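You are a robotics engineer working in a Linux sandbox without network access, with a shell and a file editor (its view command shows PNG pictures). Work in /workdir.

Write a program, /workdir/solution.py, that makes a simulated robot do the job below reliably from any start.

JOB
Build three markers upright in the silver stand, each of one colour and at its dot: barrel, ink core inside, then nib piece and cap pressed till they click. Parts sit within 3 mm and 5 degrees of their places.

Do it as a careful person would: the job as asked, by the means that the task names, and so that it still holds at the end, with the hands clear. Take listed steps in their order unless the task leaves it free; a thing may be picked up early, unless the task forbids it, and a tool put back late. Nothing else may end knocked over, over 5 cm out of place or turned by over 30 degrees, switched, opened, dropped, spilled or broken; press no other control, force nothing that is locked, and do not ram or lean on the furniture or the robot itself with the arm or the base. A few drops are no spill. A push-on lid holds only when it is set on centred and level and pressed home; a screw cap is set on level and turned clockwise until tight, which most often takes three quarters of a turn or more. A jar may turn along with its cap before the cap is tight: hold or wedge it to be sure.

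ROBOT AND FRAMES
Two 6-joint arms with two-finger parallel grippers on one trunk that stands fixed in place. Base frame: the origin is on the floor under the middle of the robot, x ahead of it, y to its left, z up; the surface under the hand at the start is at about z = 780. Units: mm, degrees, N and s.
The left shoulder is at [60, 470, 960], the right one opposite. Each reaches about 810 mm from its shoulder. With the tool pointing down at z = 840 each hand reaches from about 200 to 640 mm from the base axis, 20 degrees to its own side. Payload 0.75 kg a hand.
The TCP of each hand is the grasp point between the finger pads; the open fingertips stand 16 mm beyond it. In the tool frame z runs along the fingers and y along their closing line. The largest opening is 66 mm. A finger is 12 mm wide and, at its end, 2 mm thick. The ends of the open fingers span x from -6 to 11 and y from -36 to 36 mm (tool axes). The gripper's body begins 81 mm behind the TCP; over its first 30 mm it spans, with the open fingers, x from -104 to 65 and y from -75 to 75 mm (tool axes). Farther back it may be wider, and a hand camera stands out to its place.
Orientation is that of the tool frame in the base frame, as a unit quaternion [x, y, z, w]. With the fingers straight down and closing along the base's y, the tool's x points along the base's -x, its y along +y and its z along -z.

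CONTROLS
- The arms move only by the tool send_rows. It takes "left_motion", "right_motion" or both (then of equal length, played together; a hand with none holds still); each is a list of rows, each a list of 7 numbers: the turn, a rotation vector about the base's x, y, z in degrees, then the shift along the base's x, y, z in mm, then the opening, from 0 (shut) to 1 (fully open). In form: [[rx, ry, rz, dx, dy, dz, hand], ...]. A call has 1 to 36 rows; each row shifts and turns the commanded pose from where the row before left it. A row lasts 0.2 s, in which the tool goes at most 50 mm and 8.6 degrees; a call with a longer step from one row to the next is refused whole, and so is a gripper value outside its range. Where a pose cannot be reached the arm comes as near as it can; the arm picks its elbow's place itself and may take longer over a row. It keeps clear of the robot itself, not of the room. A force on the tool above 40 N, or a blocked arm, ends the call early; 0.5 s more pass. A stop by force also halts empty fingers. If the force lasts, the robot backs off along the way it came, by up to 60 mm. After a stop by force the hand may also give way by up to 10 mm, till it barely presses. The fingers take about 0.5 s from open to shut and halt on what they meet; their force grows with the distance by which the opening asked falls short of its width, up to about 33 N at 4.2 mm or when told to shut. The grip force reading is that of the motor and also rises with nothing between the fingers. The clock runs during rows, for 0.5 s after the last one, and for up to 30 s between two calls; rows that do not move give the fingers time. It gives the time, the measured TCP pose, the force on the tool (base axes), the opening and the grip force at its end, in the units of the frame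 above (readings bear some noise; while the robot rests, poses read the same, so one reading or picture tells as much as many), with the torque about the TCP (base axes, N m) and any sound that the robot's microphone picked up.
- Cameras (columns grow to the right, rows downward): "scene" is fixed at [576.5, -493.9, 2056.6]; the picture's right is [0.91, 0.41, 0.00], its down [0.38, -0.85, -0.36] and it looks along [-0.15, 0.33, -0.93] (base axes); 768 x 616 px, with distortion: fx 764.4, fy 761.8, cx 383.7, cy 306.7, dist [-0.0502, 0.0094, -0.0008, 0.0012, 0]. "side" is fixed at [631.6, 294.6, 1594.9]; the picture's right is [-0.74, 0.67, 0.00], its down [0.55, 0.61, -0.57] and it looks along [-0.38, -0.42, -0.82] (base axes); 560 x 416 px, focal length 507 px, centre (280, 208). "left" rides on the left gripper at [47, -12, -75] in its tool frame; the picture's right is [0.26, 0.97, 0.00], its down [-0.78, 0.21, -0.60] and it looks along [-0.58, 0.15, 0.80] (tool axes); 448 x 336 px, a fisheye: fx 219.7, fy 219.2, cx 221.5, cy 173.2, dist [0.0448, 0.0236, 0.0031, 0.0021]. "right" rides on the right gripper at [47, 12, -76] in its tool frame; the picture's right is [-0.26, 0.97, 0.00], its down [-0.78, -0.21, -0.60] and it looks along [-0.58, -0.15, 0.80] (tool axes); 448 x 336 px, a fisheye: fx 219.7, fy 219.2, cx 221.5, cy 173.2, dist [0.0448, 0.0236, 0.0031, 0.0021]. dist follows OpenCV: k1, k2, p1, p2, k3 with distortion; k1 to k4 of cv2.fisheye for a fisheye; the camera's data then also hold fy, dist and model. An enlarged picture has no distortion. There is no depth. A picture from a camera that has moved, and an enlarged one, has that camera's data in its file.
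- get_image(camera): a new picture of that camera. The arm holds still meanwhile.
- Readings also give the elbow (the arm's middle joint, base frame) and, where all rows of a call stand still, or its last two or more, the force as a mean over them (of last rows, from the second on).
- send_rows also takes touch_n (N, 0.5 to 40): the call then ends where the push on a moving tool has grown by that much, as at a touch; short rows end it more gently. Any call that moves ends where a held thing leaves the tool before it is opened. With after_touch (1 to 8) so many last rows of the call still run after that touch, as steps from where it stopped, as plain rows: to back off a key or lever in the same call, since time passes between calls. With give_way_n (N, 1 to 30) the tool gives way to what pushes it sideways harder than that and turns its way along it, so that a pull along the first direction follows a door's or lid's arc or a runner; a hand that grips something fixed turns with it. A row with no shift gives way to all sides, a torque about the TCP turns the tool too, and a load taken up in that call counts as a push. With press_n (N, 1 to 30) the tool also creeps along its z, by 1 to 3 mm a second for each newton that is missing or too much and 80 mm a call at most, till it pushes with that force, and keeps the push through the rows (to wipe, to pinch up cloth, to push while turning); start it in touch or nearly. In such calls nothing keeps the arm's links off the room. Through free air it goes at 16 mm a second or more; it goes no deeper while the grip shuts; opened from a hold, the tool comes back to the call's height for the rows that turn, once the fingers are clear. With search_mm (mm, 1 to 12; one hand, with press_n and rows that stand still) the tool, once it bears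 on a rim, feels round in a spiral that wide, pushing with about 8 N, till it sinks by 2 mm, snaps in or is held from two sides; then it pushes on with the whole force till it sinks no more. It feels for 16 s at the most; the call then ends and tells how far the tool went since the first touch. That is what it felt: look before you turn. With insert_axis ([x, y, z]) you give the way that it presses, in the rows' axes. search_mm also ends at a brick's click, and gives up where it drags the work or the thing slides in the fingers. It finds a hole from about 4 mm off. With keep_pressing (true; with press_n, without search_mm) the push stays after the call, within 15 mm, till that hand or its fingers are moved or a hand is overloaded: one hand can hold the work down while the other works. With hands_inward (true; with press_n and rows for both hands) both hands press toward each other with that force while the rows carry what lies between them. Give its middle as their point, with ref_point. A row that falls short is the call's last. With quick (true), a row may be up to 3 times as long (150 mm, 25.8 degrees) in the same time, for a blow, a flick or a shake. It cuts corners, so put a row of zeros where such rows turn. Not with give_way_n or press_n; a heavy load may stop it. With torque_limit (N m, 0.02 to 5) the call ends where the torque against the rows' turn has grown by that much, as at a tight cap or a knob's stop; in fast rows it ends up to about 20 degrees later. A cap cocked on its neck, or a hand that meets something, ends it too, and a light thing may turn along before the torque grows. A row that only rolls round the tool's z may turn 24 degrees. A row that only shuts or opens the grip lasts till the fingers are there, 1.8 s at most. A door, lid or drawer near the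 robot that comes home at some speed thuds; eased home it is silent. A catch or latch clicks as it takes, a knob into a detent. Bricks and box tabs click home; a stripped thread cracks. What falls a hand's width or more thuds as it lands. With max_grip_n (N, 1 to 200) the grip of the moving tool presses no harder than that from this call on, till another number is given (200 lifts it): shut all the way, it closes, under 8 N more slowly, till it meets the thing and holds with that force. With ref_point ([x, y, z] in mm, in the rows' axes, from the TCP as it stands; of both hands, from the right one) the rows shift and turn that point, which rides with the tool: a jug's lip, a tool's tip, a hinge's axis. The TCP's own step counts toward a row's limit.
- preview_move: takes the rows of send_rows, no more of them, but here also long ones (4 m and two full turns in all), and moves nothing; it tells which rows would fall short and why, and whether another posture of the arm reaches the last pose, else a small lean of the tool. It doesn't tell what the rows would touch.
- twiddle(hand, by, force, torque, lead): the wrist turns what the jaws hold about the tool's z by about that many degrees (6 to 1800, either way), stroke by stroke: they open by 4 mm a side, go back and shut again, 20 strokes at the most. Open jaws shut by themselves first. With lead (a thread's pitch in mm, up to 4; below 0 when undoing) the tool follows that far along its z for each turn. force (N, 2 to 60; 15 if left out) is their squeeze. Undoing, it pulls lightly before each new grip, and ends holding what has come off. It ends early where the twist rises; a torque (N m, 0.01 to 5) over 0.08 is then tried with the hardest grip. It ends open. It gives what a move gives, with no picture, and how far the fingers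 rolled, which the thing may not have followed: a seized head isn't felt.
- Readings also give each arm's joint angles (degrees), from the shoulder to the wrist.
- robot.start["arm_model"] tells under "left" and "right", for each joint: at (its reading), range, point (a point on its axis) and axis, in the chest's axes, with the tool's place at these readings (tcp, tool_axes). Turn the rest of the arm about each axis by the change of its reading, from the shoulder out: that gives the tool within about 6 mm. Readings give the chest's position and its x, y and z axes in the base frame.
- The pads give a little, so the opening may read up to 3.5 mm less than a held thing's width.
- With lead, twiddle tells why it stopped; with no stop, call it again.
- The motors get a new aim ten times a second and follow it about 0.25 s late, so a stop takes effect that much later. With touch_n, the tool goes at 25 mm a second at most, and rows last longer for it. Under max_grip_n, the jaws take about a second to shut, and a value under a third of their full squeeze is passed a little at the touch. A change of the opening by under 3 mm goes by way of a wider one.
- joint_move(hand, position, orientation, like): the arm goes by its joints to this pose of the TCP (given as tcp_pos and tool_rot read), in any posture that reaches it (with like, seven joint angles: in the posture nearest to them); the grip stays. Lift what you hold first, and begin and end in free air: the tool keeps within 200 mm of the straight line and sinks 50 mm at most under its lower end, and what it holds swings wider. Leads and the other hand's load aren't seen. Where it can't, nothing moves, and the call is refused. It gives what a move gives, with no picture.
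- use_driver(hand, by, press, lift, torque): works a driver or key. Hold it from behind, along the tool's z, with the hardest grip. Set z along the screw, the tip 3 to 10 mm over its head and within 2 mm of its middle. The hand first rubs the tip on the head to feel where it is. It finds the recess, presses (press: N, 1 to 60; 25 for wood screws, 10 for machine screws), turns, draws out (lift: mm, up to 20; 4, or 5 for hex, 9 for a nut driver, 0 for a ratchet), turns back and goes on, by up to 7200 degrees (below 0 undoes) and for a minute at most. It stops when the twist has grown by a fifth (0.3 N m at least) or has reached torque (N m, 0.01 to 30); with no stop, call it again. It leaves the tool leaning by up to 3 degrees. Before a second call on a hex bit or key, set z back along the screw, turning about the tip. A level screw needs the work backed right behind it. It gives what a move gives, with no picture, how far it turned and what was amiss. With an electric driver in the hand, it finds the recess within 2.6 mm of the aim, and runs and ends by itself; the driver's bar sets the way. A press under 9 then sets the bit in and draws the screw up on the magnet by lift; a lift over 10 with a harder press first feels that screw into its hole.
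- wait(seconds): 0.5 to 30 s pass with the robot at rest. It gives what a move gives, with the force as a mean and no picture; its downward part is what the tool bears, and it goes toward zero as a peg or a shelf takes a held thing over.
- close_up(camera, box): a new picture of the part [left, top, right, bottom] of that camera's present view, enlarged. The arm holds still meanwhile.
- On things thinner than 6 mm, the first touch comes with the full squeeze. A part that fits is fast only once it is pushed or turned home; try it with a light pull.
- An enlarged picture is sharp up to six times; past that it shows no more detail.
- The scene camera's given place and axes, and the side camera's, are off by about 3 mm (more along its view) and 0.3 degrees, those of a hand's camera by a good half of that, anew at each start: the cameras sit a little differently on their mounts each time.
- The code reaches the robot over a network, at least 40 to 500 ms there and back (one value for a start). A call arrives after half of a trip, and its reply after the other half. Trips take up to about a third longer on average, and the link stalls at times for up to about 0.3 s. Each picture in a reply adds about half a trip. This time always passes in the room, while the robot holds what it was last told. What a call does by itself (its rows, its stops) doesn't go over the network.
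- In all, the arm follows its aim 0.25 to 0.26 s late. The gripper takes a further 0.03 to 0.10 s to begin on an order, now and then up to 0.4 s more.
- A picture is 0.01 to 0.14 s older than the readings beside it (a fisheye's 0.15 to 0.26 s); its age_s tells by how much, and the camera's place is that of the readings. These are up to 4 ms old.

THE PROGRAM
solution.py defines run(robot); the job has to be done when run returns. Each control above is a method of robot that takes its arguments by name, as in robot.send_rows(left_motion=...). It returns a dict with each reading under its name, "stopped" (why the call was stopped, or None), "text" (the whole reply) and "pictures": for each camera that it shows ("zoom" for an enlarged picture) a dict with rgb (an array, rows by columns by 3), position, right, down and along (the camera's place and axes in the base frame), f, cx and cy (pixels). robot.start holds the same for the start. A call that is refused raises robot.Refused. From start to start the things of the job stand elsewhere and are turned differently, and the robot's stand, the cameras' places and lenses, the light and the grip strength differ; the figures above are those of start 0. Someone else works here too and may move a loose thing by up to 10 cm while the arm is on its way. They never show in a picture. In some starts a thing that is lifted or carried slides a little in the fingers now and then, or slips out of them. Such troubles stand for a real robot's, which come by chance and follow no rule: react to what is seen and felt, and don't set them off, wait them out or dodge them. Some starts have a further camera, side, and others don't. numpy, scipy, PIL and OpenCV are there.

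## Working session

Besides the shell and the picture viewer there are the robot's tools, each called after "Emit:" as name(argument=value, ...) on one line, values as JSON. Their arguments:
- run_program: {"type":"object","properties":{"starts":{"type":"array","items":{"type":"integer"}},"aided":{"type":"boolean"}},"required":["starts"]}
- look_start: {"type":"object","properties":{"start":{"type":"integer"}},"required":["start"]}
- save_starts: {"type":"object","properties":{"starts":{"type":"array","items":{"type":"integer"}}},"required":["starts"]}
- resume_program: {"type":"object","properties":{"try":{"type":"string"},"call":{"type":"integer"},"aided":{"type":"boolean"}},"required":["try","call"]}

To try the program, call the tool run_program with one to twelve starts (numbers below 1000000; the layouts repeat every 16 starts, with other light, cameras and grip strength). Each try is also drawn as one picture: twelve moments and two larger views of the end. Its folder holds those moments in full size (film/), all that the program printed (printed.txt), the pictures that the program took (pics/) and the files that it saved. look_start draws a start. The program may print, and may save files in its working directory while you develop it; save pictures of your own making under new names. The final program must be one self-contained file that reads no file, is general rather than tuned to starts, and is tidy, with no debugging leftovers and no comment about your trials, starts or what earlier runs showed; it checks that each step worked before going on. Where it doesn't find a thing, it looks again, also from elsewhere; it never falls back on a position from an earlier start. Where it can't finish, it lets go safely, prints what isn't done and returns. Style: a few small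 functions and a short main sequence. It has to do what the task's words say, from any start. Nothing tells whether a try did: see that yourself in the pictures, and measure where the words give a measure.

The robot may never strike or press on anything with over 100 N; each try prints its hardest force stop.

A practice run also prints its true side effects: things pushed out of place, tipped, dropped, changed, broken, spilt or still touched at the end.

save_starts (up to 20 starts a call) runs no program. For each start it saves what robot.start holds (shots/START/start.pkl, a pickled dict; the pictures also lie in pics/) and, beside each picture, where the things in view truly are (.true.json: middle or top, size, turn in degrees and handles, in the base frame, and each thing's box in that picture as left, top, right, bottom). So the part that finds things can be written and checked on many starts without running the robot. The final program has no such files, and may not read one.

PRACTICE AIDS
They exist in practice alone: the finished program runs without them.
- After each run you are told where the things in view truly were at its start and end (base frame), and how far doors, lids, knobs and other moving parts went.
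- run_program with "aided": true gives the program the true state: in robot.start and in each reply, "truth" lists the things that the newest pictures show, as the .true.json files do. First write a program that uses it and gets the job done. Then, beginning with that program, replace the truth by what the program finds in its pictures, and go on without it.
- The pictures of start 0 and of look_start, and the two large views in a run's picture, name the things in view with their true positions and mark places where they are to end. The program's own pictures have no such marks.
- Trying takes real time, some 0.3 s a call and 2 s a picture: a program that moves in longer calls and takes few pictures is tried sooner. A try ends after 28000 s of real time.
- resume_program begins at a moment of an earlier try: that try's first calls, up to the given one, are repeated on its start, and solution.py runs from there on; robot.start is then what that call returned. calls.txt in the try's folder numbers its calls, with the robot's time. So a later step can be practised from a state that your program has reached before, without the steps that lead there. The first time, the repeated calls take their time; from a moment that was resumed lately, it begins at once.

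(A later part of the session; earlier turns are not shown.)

```bash
cd /workdir; cut -c1-250 runs/025_start3/log.txt; ls runs/025_start3 | head -80 | tr '\n' ' '
```

```text
[3 t8 r7]    ! send_rows  left joints allow a turn about the tool's z of: [170.0, -170.0]
[4 t14 r13]    ! send_rows  right joints allow a turn about the tool's z of: [170.0, -170.0]
[6 t14 r17] stand [464.05   0.32 825.  ] -0.20173768868694708 {'red': array([472.25,  55.29, 825.  ]), 'purple': array([472.05,   0.29, 825.  ]), 'blue': array([471.86, -54.71, 825.  ])}
[7 t21 r23]    ! send_rows  left joints allow a turn about the tool's z of: [170.0, -170.0]
[9 t25 r29]    ! send_rows  left joints allow a turn about the tool's z of: [170.0, -180.0]
[11 t30 r36]    ! send_rows  left joints allow a turn about the tool's z of: [90.0, -250.0]
[13 t38 r43]    ! send_rows  left joints allow a turn about the tool's z of: [250.0, -100.0]
[15 t42 r48]    ! send_rows  left joints allow a turn about the tool's z of: [240.0, -100.0]
[17 t49 r54]    ! send_rows  left joints allow a turn about the tool's z of: [90.0, -250.0]
[19 t57 r62]    ! send_rows  left joints allow a turn about the tool's z of: [260.0, -80.0]
[21 t63 r69]    ! send_rows  left joints allow a turn about the tool's z of: [170.0, -170.0]
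[23 t68 r75]    ! send_rows  left joints allow a turn about the tool's z of: [170.0, -170.0]
[24 t68 r76] cal left [-0.21 -0.33 -1.42  0.82  0.21  0.74 -0.    0.01  0.33 -0.54  0.16 -0.   -0.66  0.46 -2.5   2.37  1.19  0.95 -0.37 -0.16 -0.03] [0.15, 0.19, 0.12, 0.25, 0.21, 0.14, 0.1]
[25 t74 r82]    ! send_rows  left joints allow a turn about the tool's z of: [170.0, -170.0]
[26 t80 r87]    ! send_rows  right joints allow a turn about the tool's z of: [170.0, -170.0]
[28 t85 r92]    ! send_rows  right joints allow a turn about the tool's z of: [170.0, -170.0]
[30 t90 r98]    ! send_rows  right joints allow a turn about the tool's z of: [250.0, -100.0]
[32 t98 r105]    ! send_rows  right joints allow a turn about the tool's z of: [90.0, -250.0]
[34 t103 r111]    ! send_rows  right joints allow a turn about the tool's z of: [100.0, -240.0]
[36 t109 r118]    ! send_rows  right joints allow a turn about the tool's z of: [240.0, -100.0]
[38 t117 r127]    ! send_rows  right joints allow a turn about the tool's z of: [80.0, -270.0]
[40 t123 r134]    ! send_rows  right joints allow a turn about the tool's z of: [170.0, -170.0]
[41 t123 r135] cal right [ 0.37  0.26 -0.65 -1.76  1.79 -4.09 -0.   -0.01  0.02  0.18 -0.01 -0.   -0.43  3.32 -2.67 -1.3  -0.62 -0.41  0.32 -0.21 -0.01] [0.15, 0.19, 0.09, 0.13, 0.07, 0.08, 0.08]
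[42 t130 r140]    ! send_rows  right joints allow a turn about the tool's z of: [170.0, -170.0]
[48 t130 r149] mosaic 001
[49 t137 r154]    ! send_rows  left joints allow a turn about the tool's z of: [170.0, -170.0]
[50 t137 r156] identify red [507.2  195.19] 980 -> red barrel foot [504.69 171.57 789.87] lean [ 0.01 -0.46] | others [('barrel', np.True_, 0.93), ('core', np.True_, 0.28)]
[50 t137 r156]    fit 002 id 0.93 red barrel foot [504.69 171.57 789.87] lean [ 0.01 -0.46] moved [ 1.58 -0.87 -1.13] TRUE [505.0, 170.0, 841.0] tilt 0
[51 t143 r160]    ! send_rows  left joints allow a turn about the tool's z of: [170.0, -170.0]
[52 t149 r164]    ! send_rows  right joints allow a turn about the tool's z of: [170.0, -170.0]
[53 t149 r166] identify red [ 325.83 -132.64] 851 -> red cap foot [ 326.84 -131.89  779.9 ] lean [ 0.01 -0.06] | others [('cap', np.True_, 0.99), ('barrel', np.True_, 0.45), ('barrel', np.True_, 0.45), ('nib', np.True_, 0.38), ('core', np.True_, 0.25
[53 t149 r166]    fit 003 id 0.99 red cap foot [ 326.84 -131.89  779.9 ] lean [ 0.01 -0.06] moved [ 0.32  0.06 -0.1 ] TRUE [328.0, -133.0, 798.0] tilt 0
[54 t156 r171]    ! send_rows  right joints allow a turn about the tool's z of: [170.0, -170.0]
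[55 t161 r174]    ! send_rows  left joints allow a turn about the tool's z of: [170.0, -180.0]
[56 t161 r176] identify red [436.94 296.53] 293 -> red nib foot [440.64 290.3  787.29] mid [434.   307.56 786.89] axis [-0.36  0.93 -0.02] | others [('nib', np.False_, 0.79), ('nib', np.False_, 0.5), ('nib', np.False_, 0.18), ('nib', np.False_, 0.16)
[56 t161 r176]    fit 004 id 0.79 red nib foot [440.64 290.3  787.29] mid [434.   307.56 786.89] axis [-0.36  0.93 -0.02] moved [-0.27 -0.23  0.79] TRUE [435.0, 306.0, 786.0] tilt 97
[57 t166 r180]    ! send_rows  left joints allow a turn about the tool's z of: [170.0, -170.0]
[58 t171 r183]    ! send_rows  right joints allow a turn about the tool's z of: [170.0, -170.0]
[59 t171 r185] identify red [ 504.63 -223.53] 330 -> red core foot [ 501.98 -222.79  791.63] lean [-0.11  0.17] | others [('core', np.True_, 1.0), ('cap', np.True_, 0.31), ('nib', np.True_, 0.26), ('barrel', np.True_, 0.24), ('barrel', np.True_, 0.24
[59 t171 r185]    fit 005 id 1.00 red core foot [ 501.98 -222.79  791.63] lean [-0.11  0.17] moved [-0.54 -0.11  0.63] TRUE [505.0, -222.0, 830.0] tilt 0
[60 t175 r188]    ! send_rows  right joints allow a turn about the tool's z of: [170.0, -170.0]
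[61 t175 r189] identify purple [ 331.48 -179.46] 2065 -> purple cap foot [ 348.2  -178.57  787.  ] mid [ 330.72 -178.88  787.84] axis [-1.   -0.02  0.05] | others [('cap', np.False_, 0.84), ('cap', np.False_, 0.83), ('barrel', np.False_, 0.41), ('bar
[61 t175 r189]    fit 006 id 0.84 purple cap foot [ 348.2  -178.57  787.  ] mid [ 330.72 -178.88  787.84] axis [-1.   -0.02  0.05] moved [-0.36 -0.24 -0.  ] TRUE [332.0, -179.0, 787.0] tilt 89
[62 t182 r195]    ! send_rows  right joints allow a turn about the tool's z of: [170.0, -170.0]
[63 t186 r200]    ! send_rows  left joints allow a turn about the tool's z of: [170.0, -170.0]
[64 t186 r201] identify purple [507.68 250.69] 1011 -> purple barrel foot [503.72 224.47 790.31] lean [-0.16 -0.29] | others [('barrel', np.True_, 0.94), ('core', np.True_, 0.27)]
[64 t186 r201]    fit 007 id 0.94 purple barrel foot [503.72 224.47 790.31] lean [-0.16 -0.29] moved [ 1.15 -0.99 -0.69] TRUE [505.0, 222.0, 841.0] tilt 0
[65 t192 r205]    ! send_rows  left joints allow a turn about the tool's z of: [170.0, -170.0]
[66 t197 r211]    ! send_rows  right joints allow a turn about the tool's z of: [170.0, -170.0]
[67 t197 r212] identify purple [ 505.15 -115.78] 370 -> purple core foot [ 502.46 -118.35  792.11] lean [-0.15  0.1 ] | others [('core', np.True_, 1.0), ('nib', np.True_, 0.43), ('cap', np.True_, 0.3), ('barrel', np.True_, 0.25), ('barrel', np.True_,
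[67 t197 r212]    fit 008 id 1.00 purple core foot [ 502.46 -118.35  792.11] lean [-0.15  0.1 ] moved [-1.56 -1.49  1.11] TRUE [505.0, -118.0, 830.0] tilt 0
[68 t203 r217]    ! send_rows  right joints allow a turn about the tool's z of: [170.0, -170.0]
[69 t209 r223]    ! send_rows  left joints allow a turn about the tool's z of: [170.0, -170.0]
[70 t209 r224] identify purple [362.92 110.69] 303 -> purple nib foot [364.1  110.44 790.38] lean [ 0.03 -0.36] | others [('nib', np.True_, 0.88), ('nib', np.False_, 0.31), ('nib', np.False_, 0.25), ('cap', np.True_, 0.14)]
[70 t209 r224]    fit 009 id 0.88 purple nib foot [364.1  110.44 790.38] lean [ 0.03 -0.36] moved [-0.25 -0.04 -0.62] TRUE [364.0, 109.0, 809.0] tilt 0
[71 t216 r230]    ! send_rows  left joints allow a turn about the tool's z of: [170.0, -170.0]
[72 t222 r236]    ! send_rows  right joints allow a turn about the tool's z of: [170.0, -170.0]
[73 t222 r237] identify blue [ 316.64 -201.94] 713 -> blue cap foot [ 317.29 -201.92  781.21] lean [-0.08 -0.03] | others [('cap', np.True_, 0.98), ('barrel', np.True_, 0.45), ('barrel', np.True_, 0.44), ('nib', np.True_, 0.41), ('nib', np.False_, 0.
[73 t222 r237]    fit 010 id 0.98 blue cap foot [ 317.29 -201.92  781.21] lean [-0.08 -0.03] moved [-1.08 -0.98  1.21] TRUE [320.0, -202.0, 798.0] tilt 0
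[74 t228 r243]    ! send_rows  right joints allow a turn about the tool's z of: [170.0, -170.0]
[75 t234 r251]    ! send_rows  left joints allow a turn about the tool's z of: [170.0, -170.0]
[76 t234 r252] identify blue [507.02 140.94] 578 -> blue barrel foot [504.57 119.74 789.85] lean [-0.03 -0.6 ] | others [('barrel', np.True_, 0.7), ('core', np.True_, 0.13)]
[76 t234 r252]    fit 011 id 0.70 blue barrel foot [504.57 119.74 789.85] lean [-0.03 -0.6 ] moved [ 0.62  0.16 -1.15] TRUE [505.0, 118.0, 841.0] tilt 0
[77 t237 r257]    ! send_rows  left joints allow a turn about the tool's z of: [170.0, -170.0]
[78 t237 r258] identify blue [444.34 198.53] 292 -> blue nib foot [444.9  198.15 790.45] lean [-0.05 -0.42] | others [('nib', np.True_, 0.83), ('nib', np.False_, 0.23), ('cap', np.True_, 0.14), ('nib', np.False_, 0.12)]
[78 t237 r258]    fit 012 id 0.83 blue nib foot [444.9  198.15 790.45] lean [-0.05 -0.42] moved [ 0.44  0.16 -0.55] TRUE [445.0, 196.0, 809.0] tilt 0
[79 t243 r264]    ! send_rows  left joints allow a turn about the tool's z of: [170.0, -170.0]
[80 t249 r269]    ! send_rows  right joints allow a turn about the tool's z of: [170.0, -170.0]
[81 t249 r270] identify blue [ 504.93 -169.54] 277 -> blue core foot [ 502.38 -170.02  791.51] lean [-0.08  0.1 ] | others [('core', np.True_, 1.0), ('nib', np.True_, 0.42), ('cap', np.True_, 0.32), ('barrel', np.True_, 0.25), ('barrel', np.True_, 0.
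[81 t249 r270]    fit 013 id 1.00 blue core foot [ 502.38 -170.02  791.51] lean [-0.08  0.1 ] moved [-0.43 -0.36  0.51] TRUE [505.0, -170.0, 830.0] tilt 0
[81 t249 r270] survey done, missing []
[82 t255 r276]    ! send_rows  right joints allow a turn about the tool's z of: [280.0, -60.0]
[83 t255 r277] end 014 0 35 [-0.5   0.27 -0.82] [-1.   -0.02  0.05]
[84 t258 r280]    ! send_rows  right joints allow a turn about the tool's z of: [300.0, -40.0]
[85 t258 r282] end 015 0 50 [-0.67  0.37 -0.65] [-1.   -0.02  0.05]
[86 t266 r287]    ! send_rows  right joints allow a turn about the tool's z of: [130.0, -210.0]
[87 t266 r289] end 016 180 35 [ 0.55  0.15 -0.82] [-1.   -0.02  0.05]
[88 t269 r292]    ! send_rows  right joints allow a turn about the tool's z of: [100.0, -240.0]
[89 t269 r293] end 017 180 50 [ 0.74  0.21 -0.64] [-1.   -0.02  0.05]
[90 t277 r300]    ! send_rows  right joints allow a turn about the tool's z of: [170.0, -170.0]
[90 t277 r300] end
calls.txt end014.pkl end014.png end015.pkl end015.png end016.pkl end016.png end017.pkl end017.png f002_id.pkl f003_id.pkl f004_id.pkl f005_id.pkl f006_id.pkl f007_id.pkl f008_id.pkl f009_id.pkl f010_id.pkl f011_id.pkl f012_id.pkl f013_id.pkl film film.png id002.pkl id003.pkl id004.pkl id005.pkl id006.pkl id007.pkl id008.pkl id009.pkl id010.pkl id011.pkl id012.pkl id013.pkl log.txt mos001.jpg mos001.pkl o002_id.jpg o003_id.jpg o004_id.jpg o005_id.jpg o006_id.jpg o007_id.jpg o008_id.jpg o009_id.jpg o010_id.jpg o011_id.jpg o012_id.jpg o013_id.jpg pics printed.txt solution.py state081.pkl 
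```

```bash
cd /workdir; ls src dev; wc -l src/*; cat src/a_geo.py src/b_arm.py
```

```text
dev:
base.py
cal.pkl
cal1.py
cal2.py
col.py
devlib.py
e1.py
e10.py
e11.py
e12.py
e12a.py
e13.py
e14.py
e2.py
e3.py
e4.py
e5.py
e6.py
e7.py
e8.py
e9.py
f1.py
fr1.py
fr2.py
grip1.py
hand0.py
hand1.py
hand2.py
hand3.py
kin.py
kin2.py
lib.py
log.py
m1.py
m2.py
m3.py
p1.py
pnp1.py
reach.py
sheet.py
t1.py
t2.py

src:
a_geo.py
b_arm.py
c_parts.py
d_bench.py
e_plan.py
f_survey.py
  188 src/a_geo.py
  188 src/b_arm.py
  204 src/c_parts.py
  143 src/d_bench.py
   94 src/e_plan.py
  129 src/f_survey.py
  946 total
from collections import namedtuple
from contextlib import suppress
from itertools import product

import cv2
import numpy as np
from scipy.optimize import least_squares
from scipy.spatial.transform import Rotation

UP = np.array([0., 0., 1.])
TABLE_Z, BOARD_Z, STAND_Z = 780., 791., 825.


class Trouble(Exception):
    """A step did not work."""


# ---------------------------------------------------------------- geometry

def unit(v):
    return v / np.maximum(np.linalg.norm(v, axis=-1, keepdims=True), 1e-9)


def rot(axis, degrees):
    c, s = np.cos(np.radians(degrees)), np.sin(np.radians(degrees))
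    return np.array({'x': [[1, 0, 0], [0, c, -s], [0, s, c]],
                     'y': [[c, 0, s], [0, 1, 0], [-s, 0, c]],
                     'z': [[c, -s, 0], [s, c, 0], [0, 0, 1]]}[axis], float)


def spin(vector):
    return Rotation.from_rotvec(vector, degrees=True).as_matrix()


def turn(to, start):
    """Rotation vector, in degrees, that takes one orientation to another."""
    return Rotation.from_matrix(to @ start.T).as_rotvec(degrees=True)


def heading(v):
    return np.degrees(np.arctan2(v[1], v[0]))


def tool(yaw, tilt):
    """Tool orientation whose fingers lean from straight down by tilt toward the heading yaw."""
    return rot('z', yaw) @ rot('y', 180 - tilt)


class View:
    """A picture with its lens and its place."""

    def __init__(self, picture):
        self.rgb = picture['rgb']
        self.place = np.array(picture['position'], float)
        self.axes = np.array([picture[k] for k in ('right', 'down', 'along')], float).T
        self.lens = np.array([[picture['f'], 0, picture['cx']],
                              [0, picture.get('fy', picture['f']), picture['cy']], [0, 0, 1]], float)
        self.fisheye = picture.get('model') == 'fisheye'
        self.dist = np.array(picture.get('dist', np.zeros(5)), float)
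        self.cache = {}

    def project(self, points):
        x, y, z = np.moveaxis((points - self.place) @ self.axes, -1, 0)
        k = self.dist
        if self.fisheye:
            r = np.maximum(np.hypot(x, y), 1e-9)
            a = np.arctan2(r, z)
            gain = a * np.polyval([*k[::-1], 1], a * a) / r
            x, y = x * gain, y * gain
        else:
            x, y = x / np.maximum(z, 1), y / np.maximum(z, 1)
            r2 = x * x + y * y
            gain = np.polyval([k[4], k[1], k[0], 1], r2)
            x, y = (x * gain + 2 * k[2] * x * y + k[3] * (r2 + 2 * x * x),
                    y * gain + 2 * k[3] * x * y + k[2] * (r2 + 2 * y * y))
        return np.stack([x, y], -1) * np.diag(self.lens)[:2] + self.lens[:2, 2]

    def rays(self, pixels):
        undistort = cv2.fisheye.undistortPoints if self.fisheye else cv2.undistortPoints
        flat = undistort(np.array(pixels, float).reshape(-1, 1, 2), self.lens, self.dist)[:, 0]
        return unit(np.c_[flat, np.ones(len(flat))] @ self.axes.T).reshape(*np.shape(pixels)[:-1], 3)

    def on_plane(self, pixels, z):
        rays = self.rays(pixels)
        return self.place + rays * (z - self.place[2]) / rays[..., 2:]

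    def sample(self, image, pixels):
        grid = np.float32(pixels).reshape(-1, pixels.shape[-2], 2)
        values = cv2.remap(image, grid, None, cv2.INTER_LINEAR, borderMode=cv2.BORDER_REPLICATE)
        return values.reshape(pixels.shape[:-1] + image.shape[2:])

    def scale(self, point):
        """Pixels per mm at the point."""
        return self.lens[0, 0] / np.linalg.norm(point - self.place)

    def shows(self, pixels, margin=2):
        return ((pixels > margin) & (pixels < np.array(self.rgb.shape[1::-1]) - 1 - margin)).all(-1)


# -------------------------------------------------------------- kinematics

SIDES = {'left': -1, 'right': 1}
UPPER_ARM, FOREARM, WRIST = np.array([59.5, 0, 300]), 300., 199.8
REACH = 592  # from the shoulder to the wrist, with the elbow still a little bent
JOINT_RANGE = np.array([[-160, -95, 28, -160, 14, -165], [160, 65, 165, 160, 120, 165]])


def shoulder(side):
    return np.array([60, -470. * SIDES[side], 960])


def chain(side, q):
    """The tool's pose, and the axis and a point of each joint."""
    s = SIDES[side]
    frames = [rot('z', s * q[0])]
    for axis, angle in zip('yyzyz', (q[1], q[2], s * q[3], q[4], s * q[5])):
        frames.append(frames[-1] @ rot(axis, angle))
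    elbow = shoulder(side) + frames[1] @ UPPER_ARM
    wrist = elbow + FOREARM * frames[2][:, 2]
    axes = np.array([f[:, 1] if i in (1, 2, 4) else s * f[:, 2] for i, f in enumerate(frames)])
    points = np.array([shoulder(side), shoulder(side), elbow, wrist, wrist, wrist])
    return wrist + WRIST * frames[5][:, 2], frames[5], axes, points


def forward(side, q):
    return chain(side, q)[:2]


def inverse(side, p, R):
    """Joint angles for a tool pose; beyond reach, for the nearest one of the same height and orientation."""
    s, upper = SIDES[side], np.linalg.norm(UPPER_ARM)
    w = p - WRIST * R[:, 2] - shoulder(side)
    out = min(np.hypot(*w[:2]), np.sqrt(max(REACH ** 2 - w[2] ** 2, 0)))
    bend = np.arccos(np.clip((out ** 2 + w[2] ** 2 - upper ** 2 - FOREARM ** 2) / (2 * upper * FOREARM), -1, 1))
    crook = np.arctan2(UPPER_ARM[0], UPPER_ARM[2])
    lean = np.arctan2(out, w[2]) - np.arctan2(FOREARM * np.sin(bend), upper + FOREARM * np.cos(bend))
    swing, lift, elbow = np.degrees([np.arctan2(w[1], w[0]), lean - crook, bend + crook])
    M = (rot('z', swing) @ rot('y', lift + elbow)).T @ R
    wrist = [s * np.arctan2(M[1, 2], M[0, 2]), np.arccos(np.clip(M[2, 2], -1, 1)), s * np.arctan2(M[2, 1], -M[2, 0])]
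    return np.r_[s * swing, lift, elbow, np.degrees(wrist)]


def jacobian(side, q):
    """The tool's shift (mm) and turn (degrees) for a degree of each joint."""
    p, _, axes, points = chain(side, q)
    return np.vstack([np.radians(np.cross(axes, p - points)).T, axes.T])


def weight_torques(side, q):
    """What the arm's own weight puts on each joint, in N m."""
    _, R, axes, points = chain(side, q)
    links = [((points[0] + points[2]) / 2, 1., 1), ((points[2] + points[3]) / 2, .9, 2),
             (points[3] + R @ [-15, 0, 70], .9, 5)]
    torques = np.zeros(6)
    for centre, mass, joint in links:
        moments = np.cross(centre - points, -9.81e-3 * mass * UP)
        torques += (axes * moments).sum(1) * (np.arange(6) <= joint)
    return torques



# ----------------------------------------------------------------- gripper

PAD_X, FINGERTIP_Z = 3.5, 16  # the middle line of the pads and their end, in the tool frame


def lattice(near, far, counts):
    """Points that fill the solid between two rectangles of the tool frame, each given as z, x0, x1, y0, y1."""
    u, v, w = (a.ravel() for a in np.meshgrid(*(np.linspace(0, 1, n) for n in counts)))
    z, x0, x1, y0, y1 = (near + np.outer(w, np.subtract(far, near))).T
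    return np.c_[x0 + u * (x1 - x0), y0 + v * (y1 - y0), z]


FINGER = lattice((16, -2, 10, 0, 3), (-45, -25, 26, 4, 27), (6, 3, 14))
BODY = np.vstack([lattice((-55, -28, 28, -45, 45), (-75, -28, 28, -45, 45), (5, 7, 2)),
                  lattice((-75, -20, 20, -76, 76), (-101, -20, 20, -76, 76), (4, 14, 3)),
                  lattice((-72, 20, 66, -33, 33), (-95, 20, 66, -33, 33), (5, 7, 3)),
                  lattice((-97, -107, -38, -25, 25), (-140, -107, -38, -25, 25), (7, 5, 4)),
                  lattice((-110, -40, 30, -35, 35), (-230, -40, 30, -35, 35), (6, 6, 8))])


def fingers(gap):
    return [(FINGER + [0, gap / 2, 0]) * [1, sign, 1] for sign in (1, -1)]


def gripper(gap):
    """The whole hand as points of the tool frame."""
    return np.vstack([*fingers(gap), BODY])


# --------------------------------------------------------------------- arm

class Arm:
    """One arm, moved by true poses: it allows for its joints' offsets, sag and friction."""

    # Expected size of the errors: joint offsets, sag per N m, base shift, camera shift, camera turn.
    SPREAD = np.r_[[3] * 6, .01, .3, .3, .5, .5, .01, [4] * 3, [1.5] * 3, [.2] * 3]

    def __init__(self, robot, side):
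        self.robot, self.side = robot, side
        self.errors, self.sightings = np.zeros(len(self.SPREAD)), []
        self.learned = np.zeros((2, 6))
        self.opening, self.held, self.clicked = 66, None, False
        self.read(robot.start)
        self.aim, self.camera = self.q, self.view(robot.start['pictures'][side])

    def read(self, reply):
        self.gap, self.push = reply[self.side + '_finger_gap'], reply[self.side + '_wrist_force'][2]
        self.clicked |= 'snap' in reply['text']
        self.read_pose = (np.array(reply[self.side + '_tcp_pos'], float),
                          Rotation.from_quat(reply[self.side + '_tool_rot']).as_matrix())
        q = np.delete(reply[self.side + '_joint angles'], 2)
        p, R = forward(self.side, q)
        J = np.vstack([jacobian(self.side, q), 1.5 * np.eye(6)])
        miss = np.r_[self.read_pose[0] - p, turn(self.read_pose[1], R), np.zeros(6)]
        self.q = q + np.linalg.lstsq(J, miss, rcond=None)[0]

    def bend(self, q, errors):
        return errors[:6] + errors[6:12] * weight_torques(self.side, q)

    def pose(self, q=None, errors=None):
        """The tool's true pose."""
        q, errors = self.q if q is None else q, self.errors if errors is None else errors
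        p, R = forward(self.side, q + self.bend(q, errors))
        return p + errors[12:15], R

    def joints(self, p, R):
        """The joint readings at which the tool truly has this pose."""
        q = inverse(self.side, p - self.errors[12:15], R)
        return q - self.bend(q - self.bend(q, self.errors), self.errors)

    def place_of(self, points):
        p, R = self.pose()
        return p + points @ R.T

    def motions(self, point):
        """How a point of the tool frame shifts for a degree of each joint."""
        _, _, axes, points = chain(self.side, self.q + self.bend(self.q, self.errors))
        return np.radians(np.cross(axes, self.place_of(point) - self.errors[12:15] - points))

    def hold(self, part):
        """Notes where the part lies in the hand."""
        p, R = self.pose()
        self.held = part.placed((part.foot - p) @ R, part.axis @ R)

    def load(self):
        """The held part in the base frame."""
        return self.held.placed(self.place_of(self.held.foot), self.pose()[1] @ self.held.axis)

    def view(self, picture):
        view, (p, R) = View(picture), self.read_pose
        view.q, view.in_tool = self.q, (R.T @ (view.place - p), R.T @ view.axes)
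        return self.mount(view, self.errors)

    def mount(self, view, errors):
        """Puts a picture of the hand's camera where it was truly taken."""
        p, R = self.pose(view.q, errors)
        view.place = p + R @ (view.in_tool[0] + errors[15:18])
        view.axes = R @ spin(errors[18:21]) @ view.in_tool[1]
        return view

    def look(self):
        return self.view(self.robot.get_image(camera=self.side)['pictures'][self.side])

    def zoom(self, points, margin):
        """A close-up that shows the points and margin mm around them."""
        self.camera.q = self.q
        pixels = self.mount(self.camera, self.errors).project(points)
        size = np.array(self.camera.rgb.shape[1::-1])
        half = np.ptp(pixels, axis=0).max() / 2 + margin * self.camera.scale(points.mean(0))
        half = np.clip(half, size[0] / 12, size[1] / 2)
        middle = np.clip((pixels.min(0) + pixels.max(0)) / 2, half, size - half)
        box = np.r_[middle - half, middle + half].astype(int).tolist()
        return self.view(self.robot.close_up(camera=self.side, box=box)['pictures']['zoom'])

    def calibrate(self):
        def misfit(errors):
            misses = [(self.mount(view, errors).project(points) - pixels).ravel() * 700 / view.lens[0, 0]
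                      for view, points, pixels in self.sightings]
            return np.concatenate(misses + [errors / self.SPREAD])
        self.errors = least_squares(misfit, self.errors, x_scale=self.SPREAD, loss='soft_l1', f_scale=2).x

    def leads(self, q):
        """How far each joint's aim has to lead to keep it moving forward and backward."""
        load = weight_torques(self.side, q)
        middle = -load * [0, .155, .14, .6, .5, 0]
        friction = np.abs(load) * [0, .145, .11, 0, 0, 0] + [.13, 0, 0, .15, .25, .18]
        return np.array([middle + friction, middle - friction]) + self.learned

    def play(self, aims, rest=1):
        """Sends the rows that take the arm's aim through these joint angles."""
        rows = []
        for aim in aims:
            (p0, R0), (p1, R1) = forward(self.side, self.aim), forward(self.side, aim)
            row = np.r_[turn(R1, R0), p1 - p0]
            count = int(max(np.linalg.norm(row[:3]) / 8.4, np.linalg.norm(row[3:]) / 48)) + 1
            rows += [[*(row / count).tolist(), self.opening / 66]] * count
            self.aim = aim
        rows += [[0.] * 6 + [self.opening / 66]] * rest
        for i in range(0, len(rows), 36):
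            reply = self.robot.send_rows(**{self.side + '_motion': rows[i:i + 36]})
            self.read(reply)
            if reply['stopped']:
                self.resync()
                raise Trouble(reply['stopped'])

    def resync(self):
        """Sets the arm's aim to where the arm is."""
        self.aim = self.q + self.leads(self.q).mean(0)
        p, R = forward(self.side, self.aim)
        with suppress(self.robot.Refused):
            self.read(self.robot.joint_move(hand=self.side, position=p.tolist(),
                                            orientation=Rotation.from_matrix(R).as_quat().tolist(),
                                            like=np.insert(self.q, 2, 0).tolist()))

    def grip(self, width):
        self.opening = width
        self.play([], rest=3)

    def follow(self, path, learn=.15):
        """Moves through a path of joint angles, leading each joint by its friction, and lets the joints rest."""
        start = q = self.q
        lead, aims, run = self.leads(q).mean(0), [], np.zeros(6)
        for goal in path:
            step = goal - q
            moves = np.abs(step) * min(len(path), 4) > [.01, .03, .03, .05, .05, .2]
            wanted = np.where(moves, np.where(step > 0, *self.leads(goal)), lead)
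            if np.abs(wanted - lead).max() > .5:
                aims.append(q + lead + .85 * (wanted - lead))
            run = np.where(moves & (step * run < 0), 0, run) + step * moves
            lead, q = wanted, goal
            aims.append(q + lead)
        self.play(aims + [aims[-1]] * 2 + [q + self.leads(q).mean(0)], rest=0)
        slid = (np.sign(run) * (self.q - start) > .1) | (np.abs(run) > .5)
        ways = np.array([run > 0, run < 0]) & slid
        surprise = ((aims[-1] - self.q - self.leads(self.q)) * ways).sum(0)
        self.learned = np.clip(self.learned + learn * surprise * (1 + ways) / 1.5, -1, 1)

    def straight(self, start, end, speed):
        """Joint angles along the line between two poses, at speed mm a row."""
        shift, twist = end[0] - start[0], turn(end[1], start[1])
        count = int(max(np.linalg.norm(shift) / speed, np.linalg.norm(twist) / min(7, speed))) + 1
        return [self.joints(start[0] + share * shift, spin(share * twist) @ start[1])
                for share in np.arange(1, count + 1) / count]

    def move(self, p, R, speed, learn=.15):
        self.follow(self.straight(self.pose(), (p, R), speed), learn)

    def rise(self, height, speed=5):
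        p, R = self.pose()
        self.move(p + height * UP, R, speed, learn=0)

    def lowest(self, p, R):
        """The height of the lowest point of the hand and of what it holds."""
        points = gripper(self.opening)
        if self.held:
            points = np.vstack([points, self.held.ends() - self.held.radius * R[2]])
        return p[2] + (points @ R[2]).min()

    def travel(self, p, R, ceiling):
        """Goes straight up till all of the hand is above the ceiling, across, and straight down to the pose."""
        here = self.pose()
        start, end = ((a + max(0, ceiling - self.lowest(a, b)) * UP, b) for a, b in (here, (p, R)))
        up, goal = self.straight(here, start, 15), self.joints(*end)
        across = np.linspace(up[-1], goal, int(np.abs((goal - up[-1]) / [4, 4, 5, 7, 7, 7]).max()) + 2)
        for q in across[1:-1]:
            pose = self.pose(q)
            lever = np.hypot(*(pose[0] - shoulder(self.side))[:2])
            q[1] -= np.degrees(max(0, ceiling - self.lowest(*pose)) / lever)
        self.follow([*up, *across, goal, *self.straight(end, (p, R), 15)], learn=0)

    def park(self, ceiling):
        s = SIDES[self.side]
        place = np.array([280, -600 * s, 1080])
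        if np.linalg.norm(self.pose()[0] - place) > 40:
            self.travel(place, tool(-30 * s, 0), ceiling)
```

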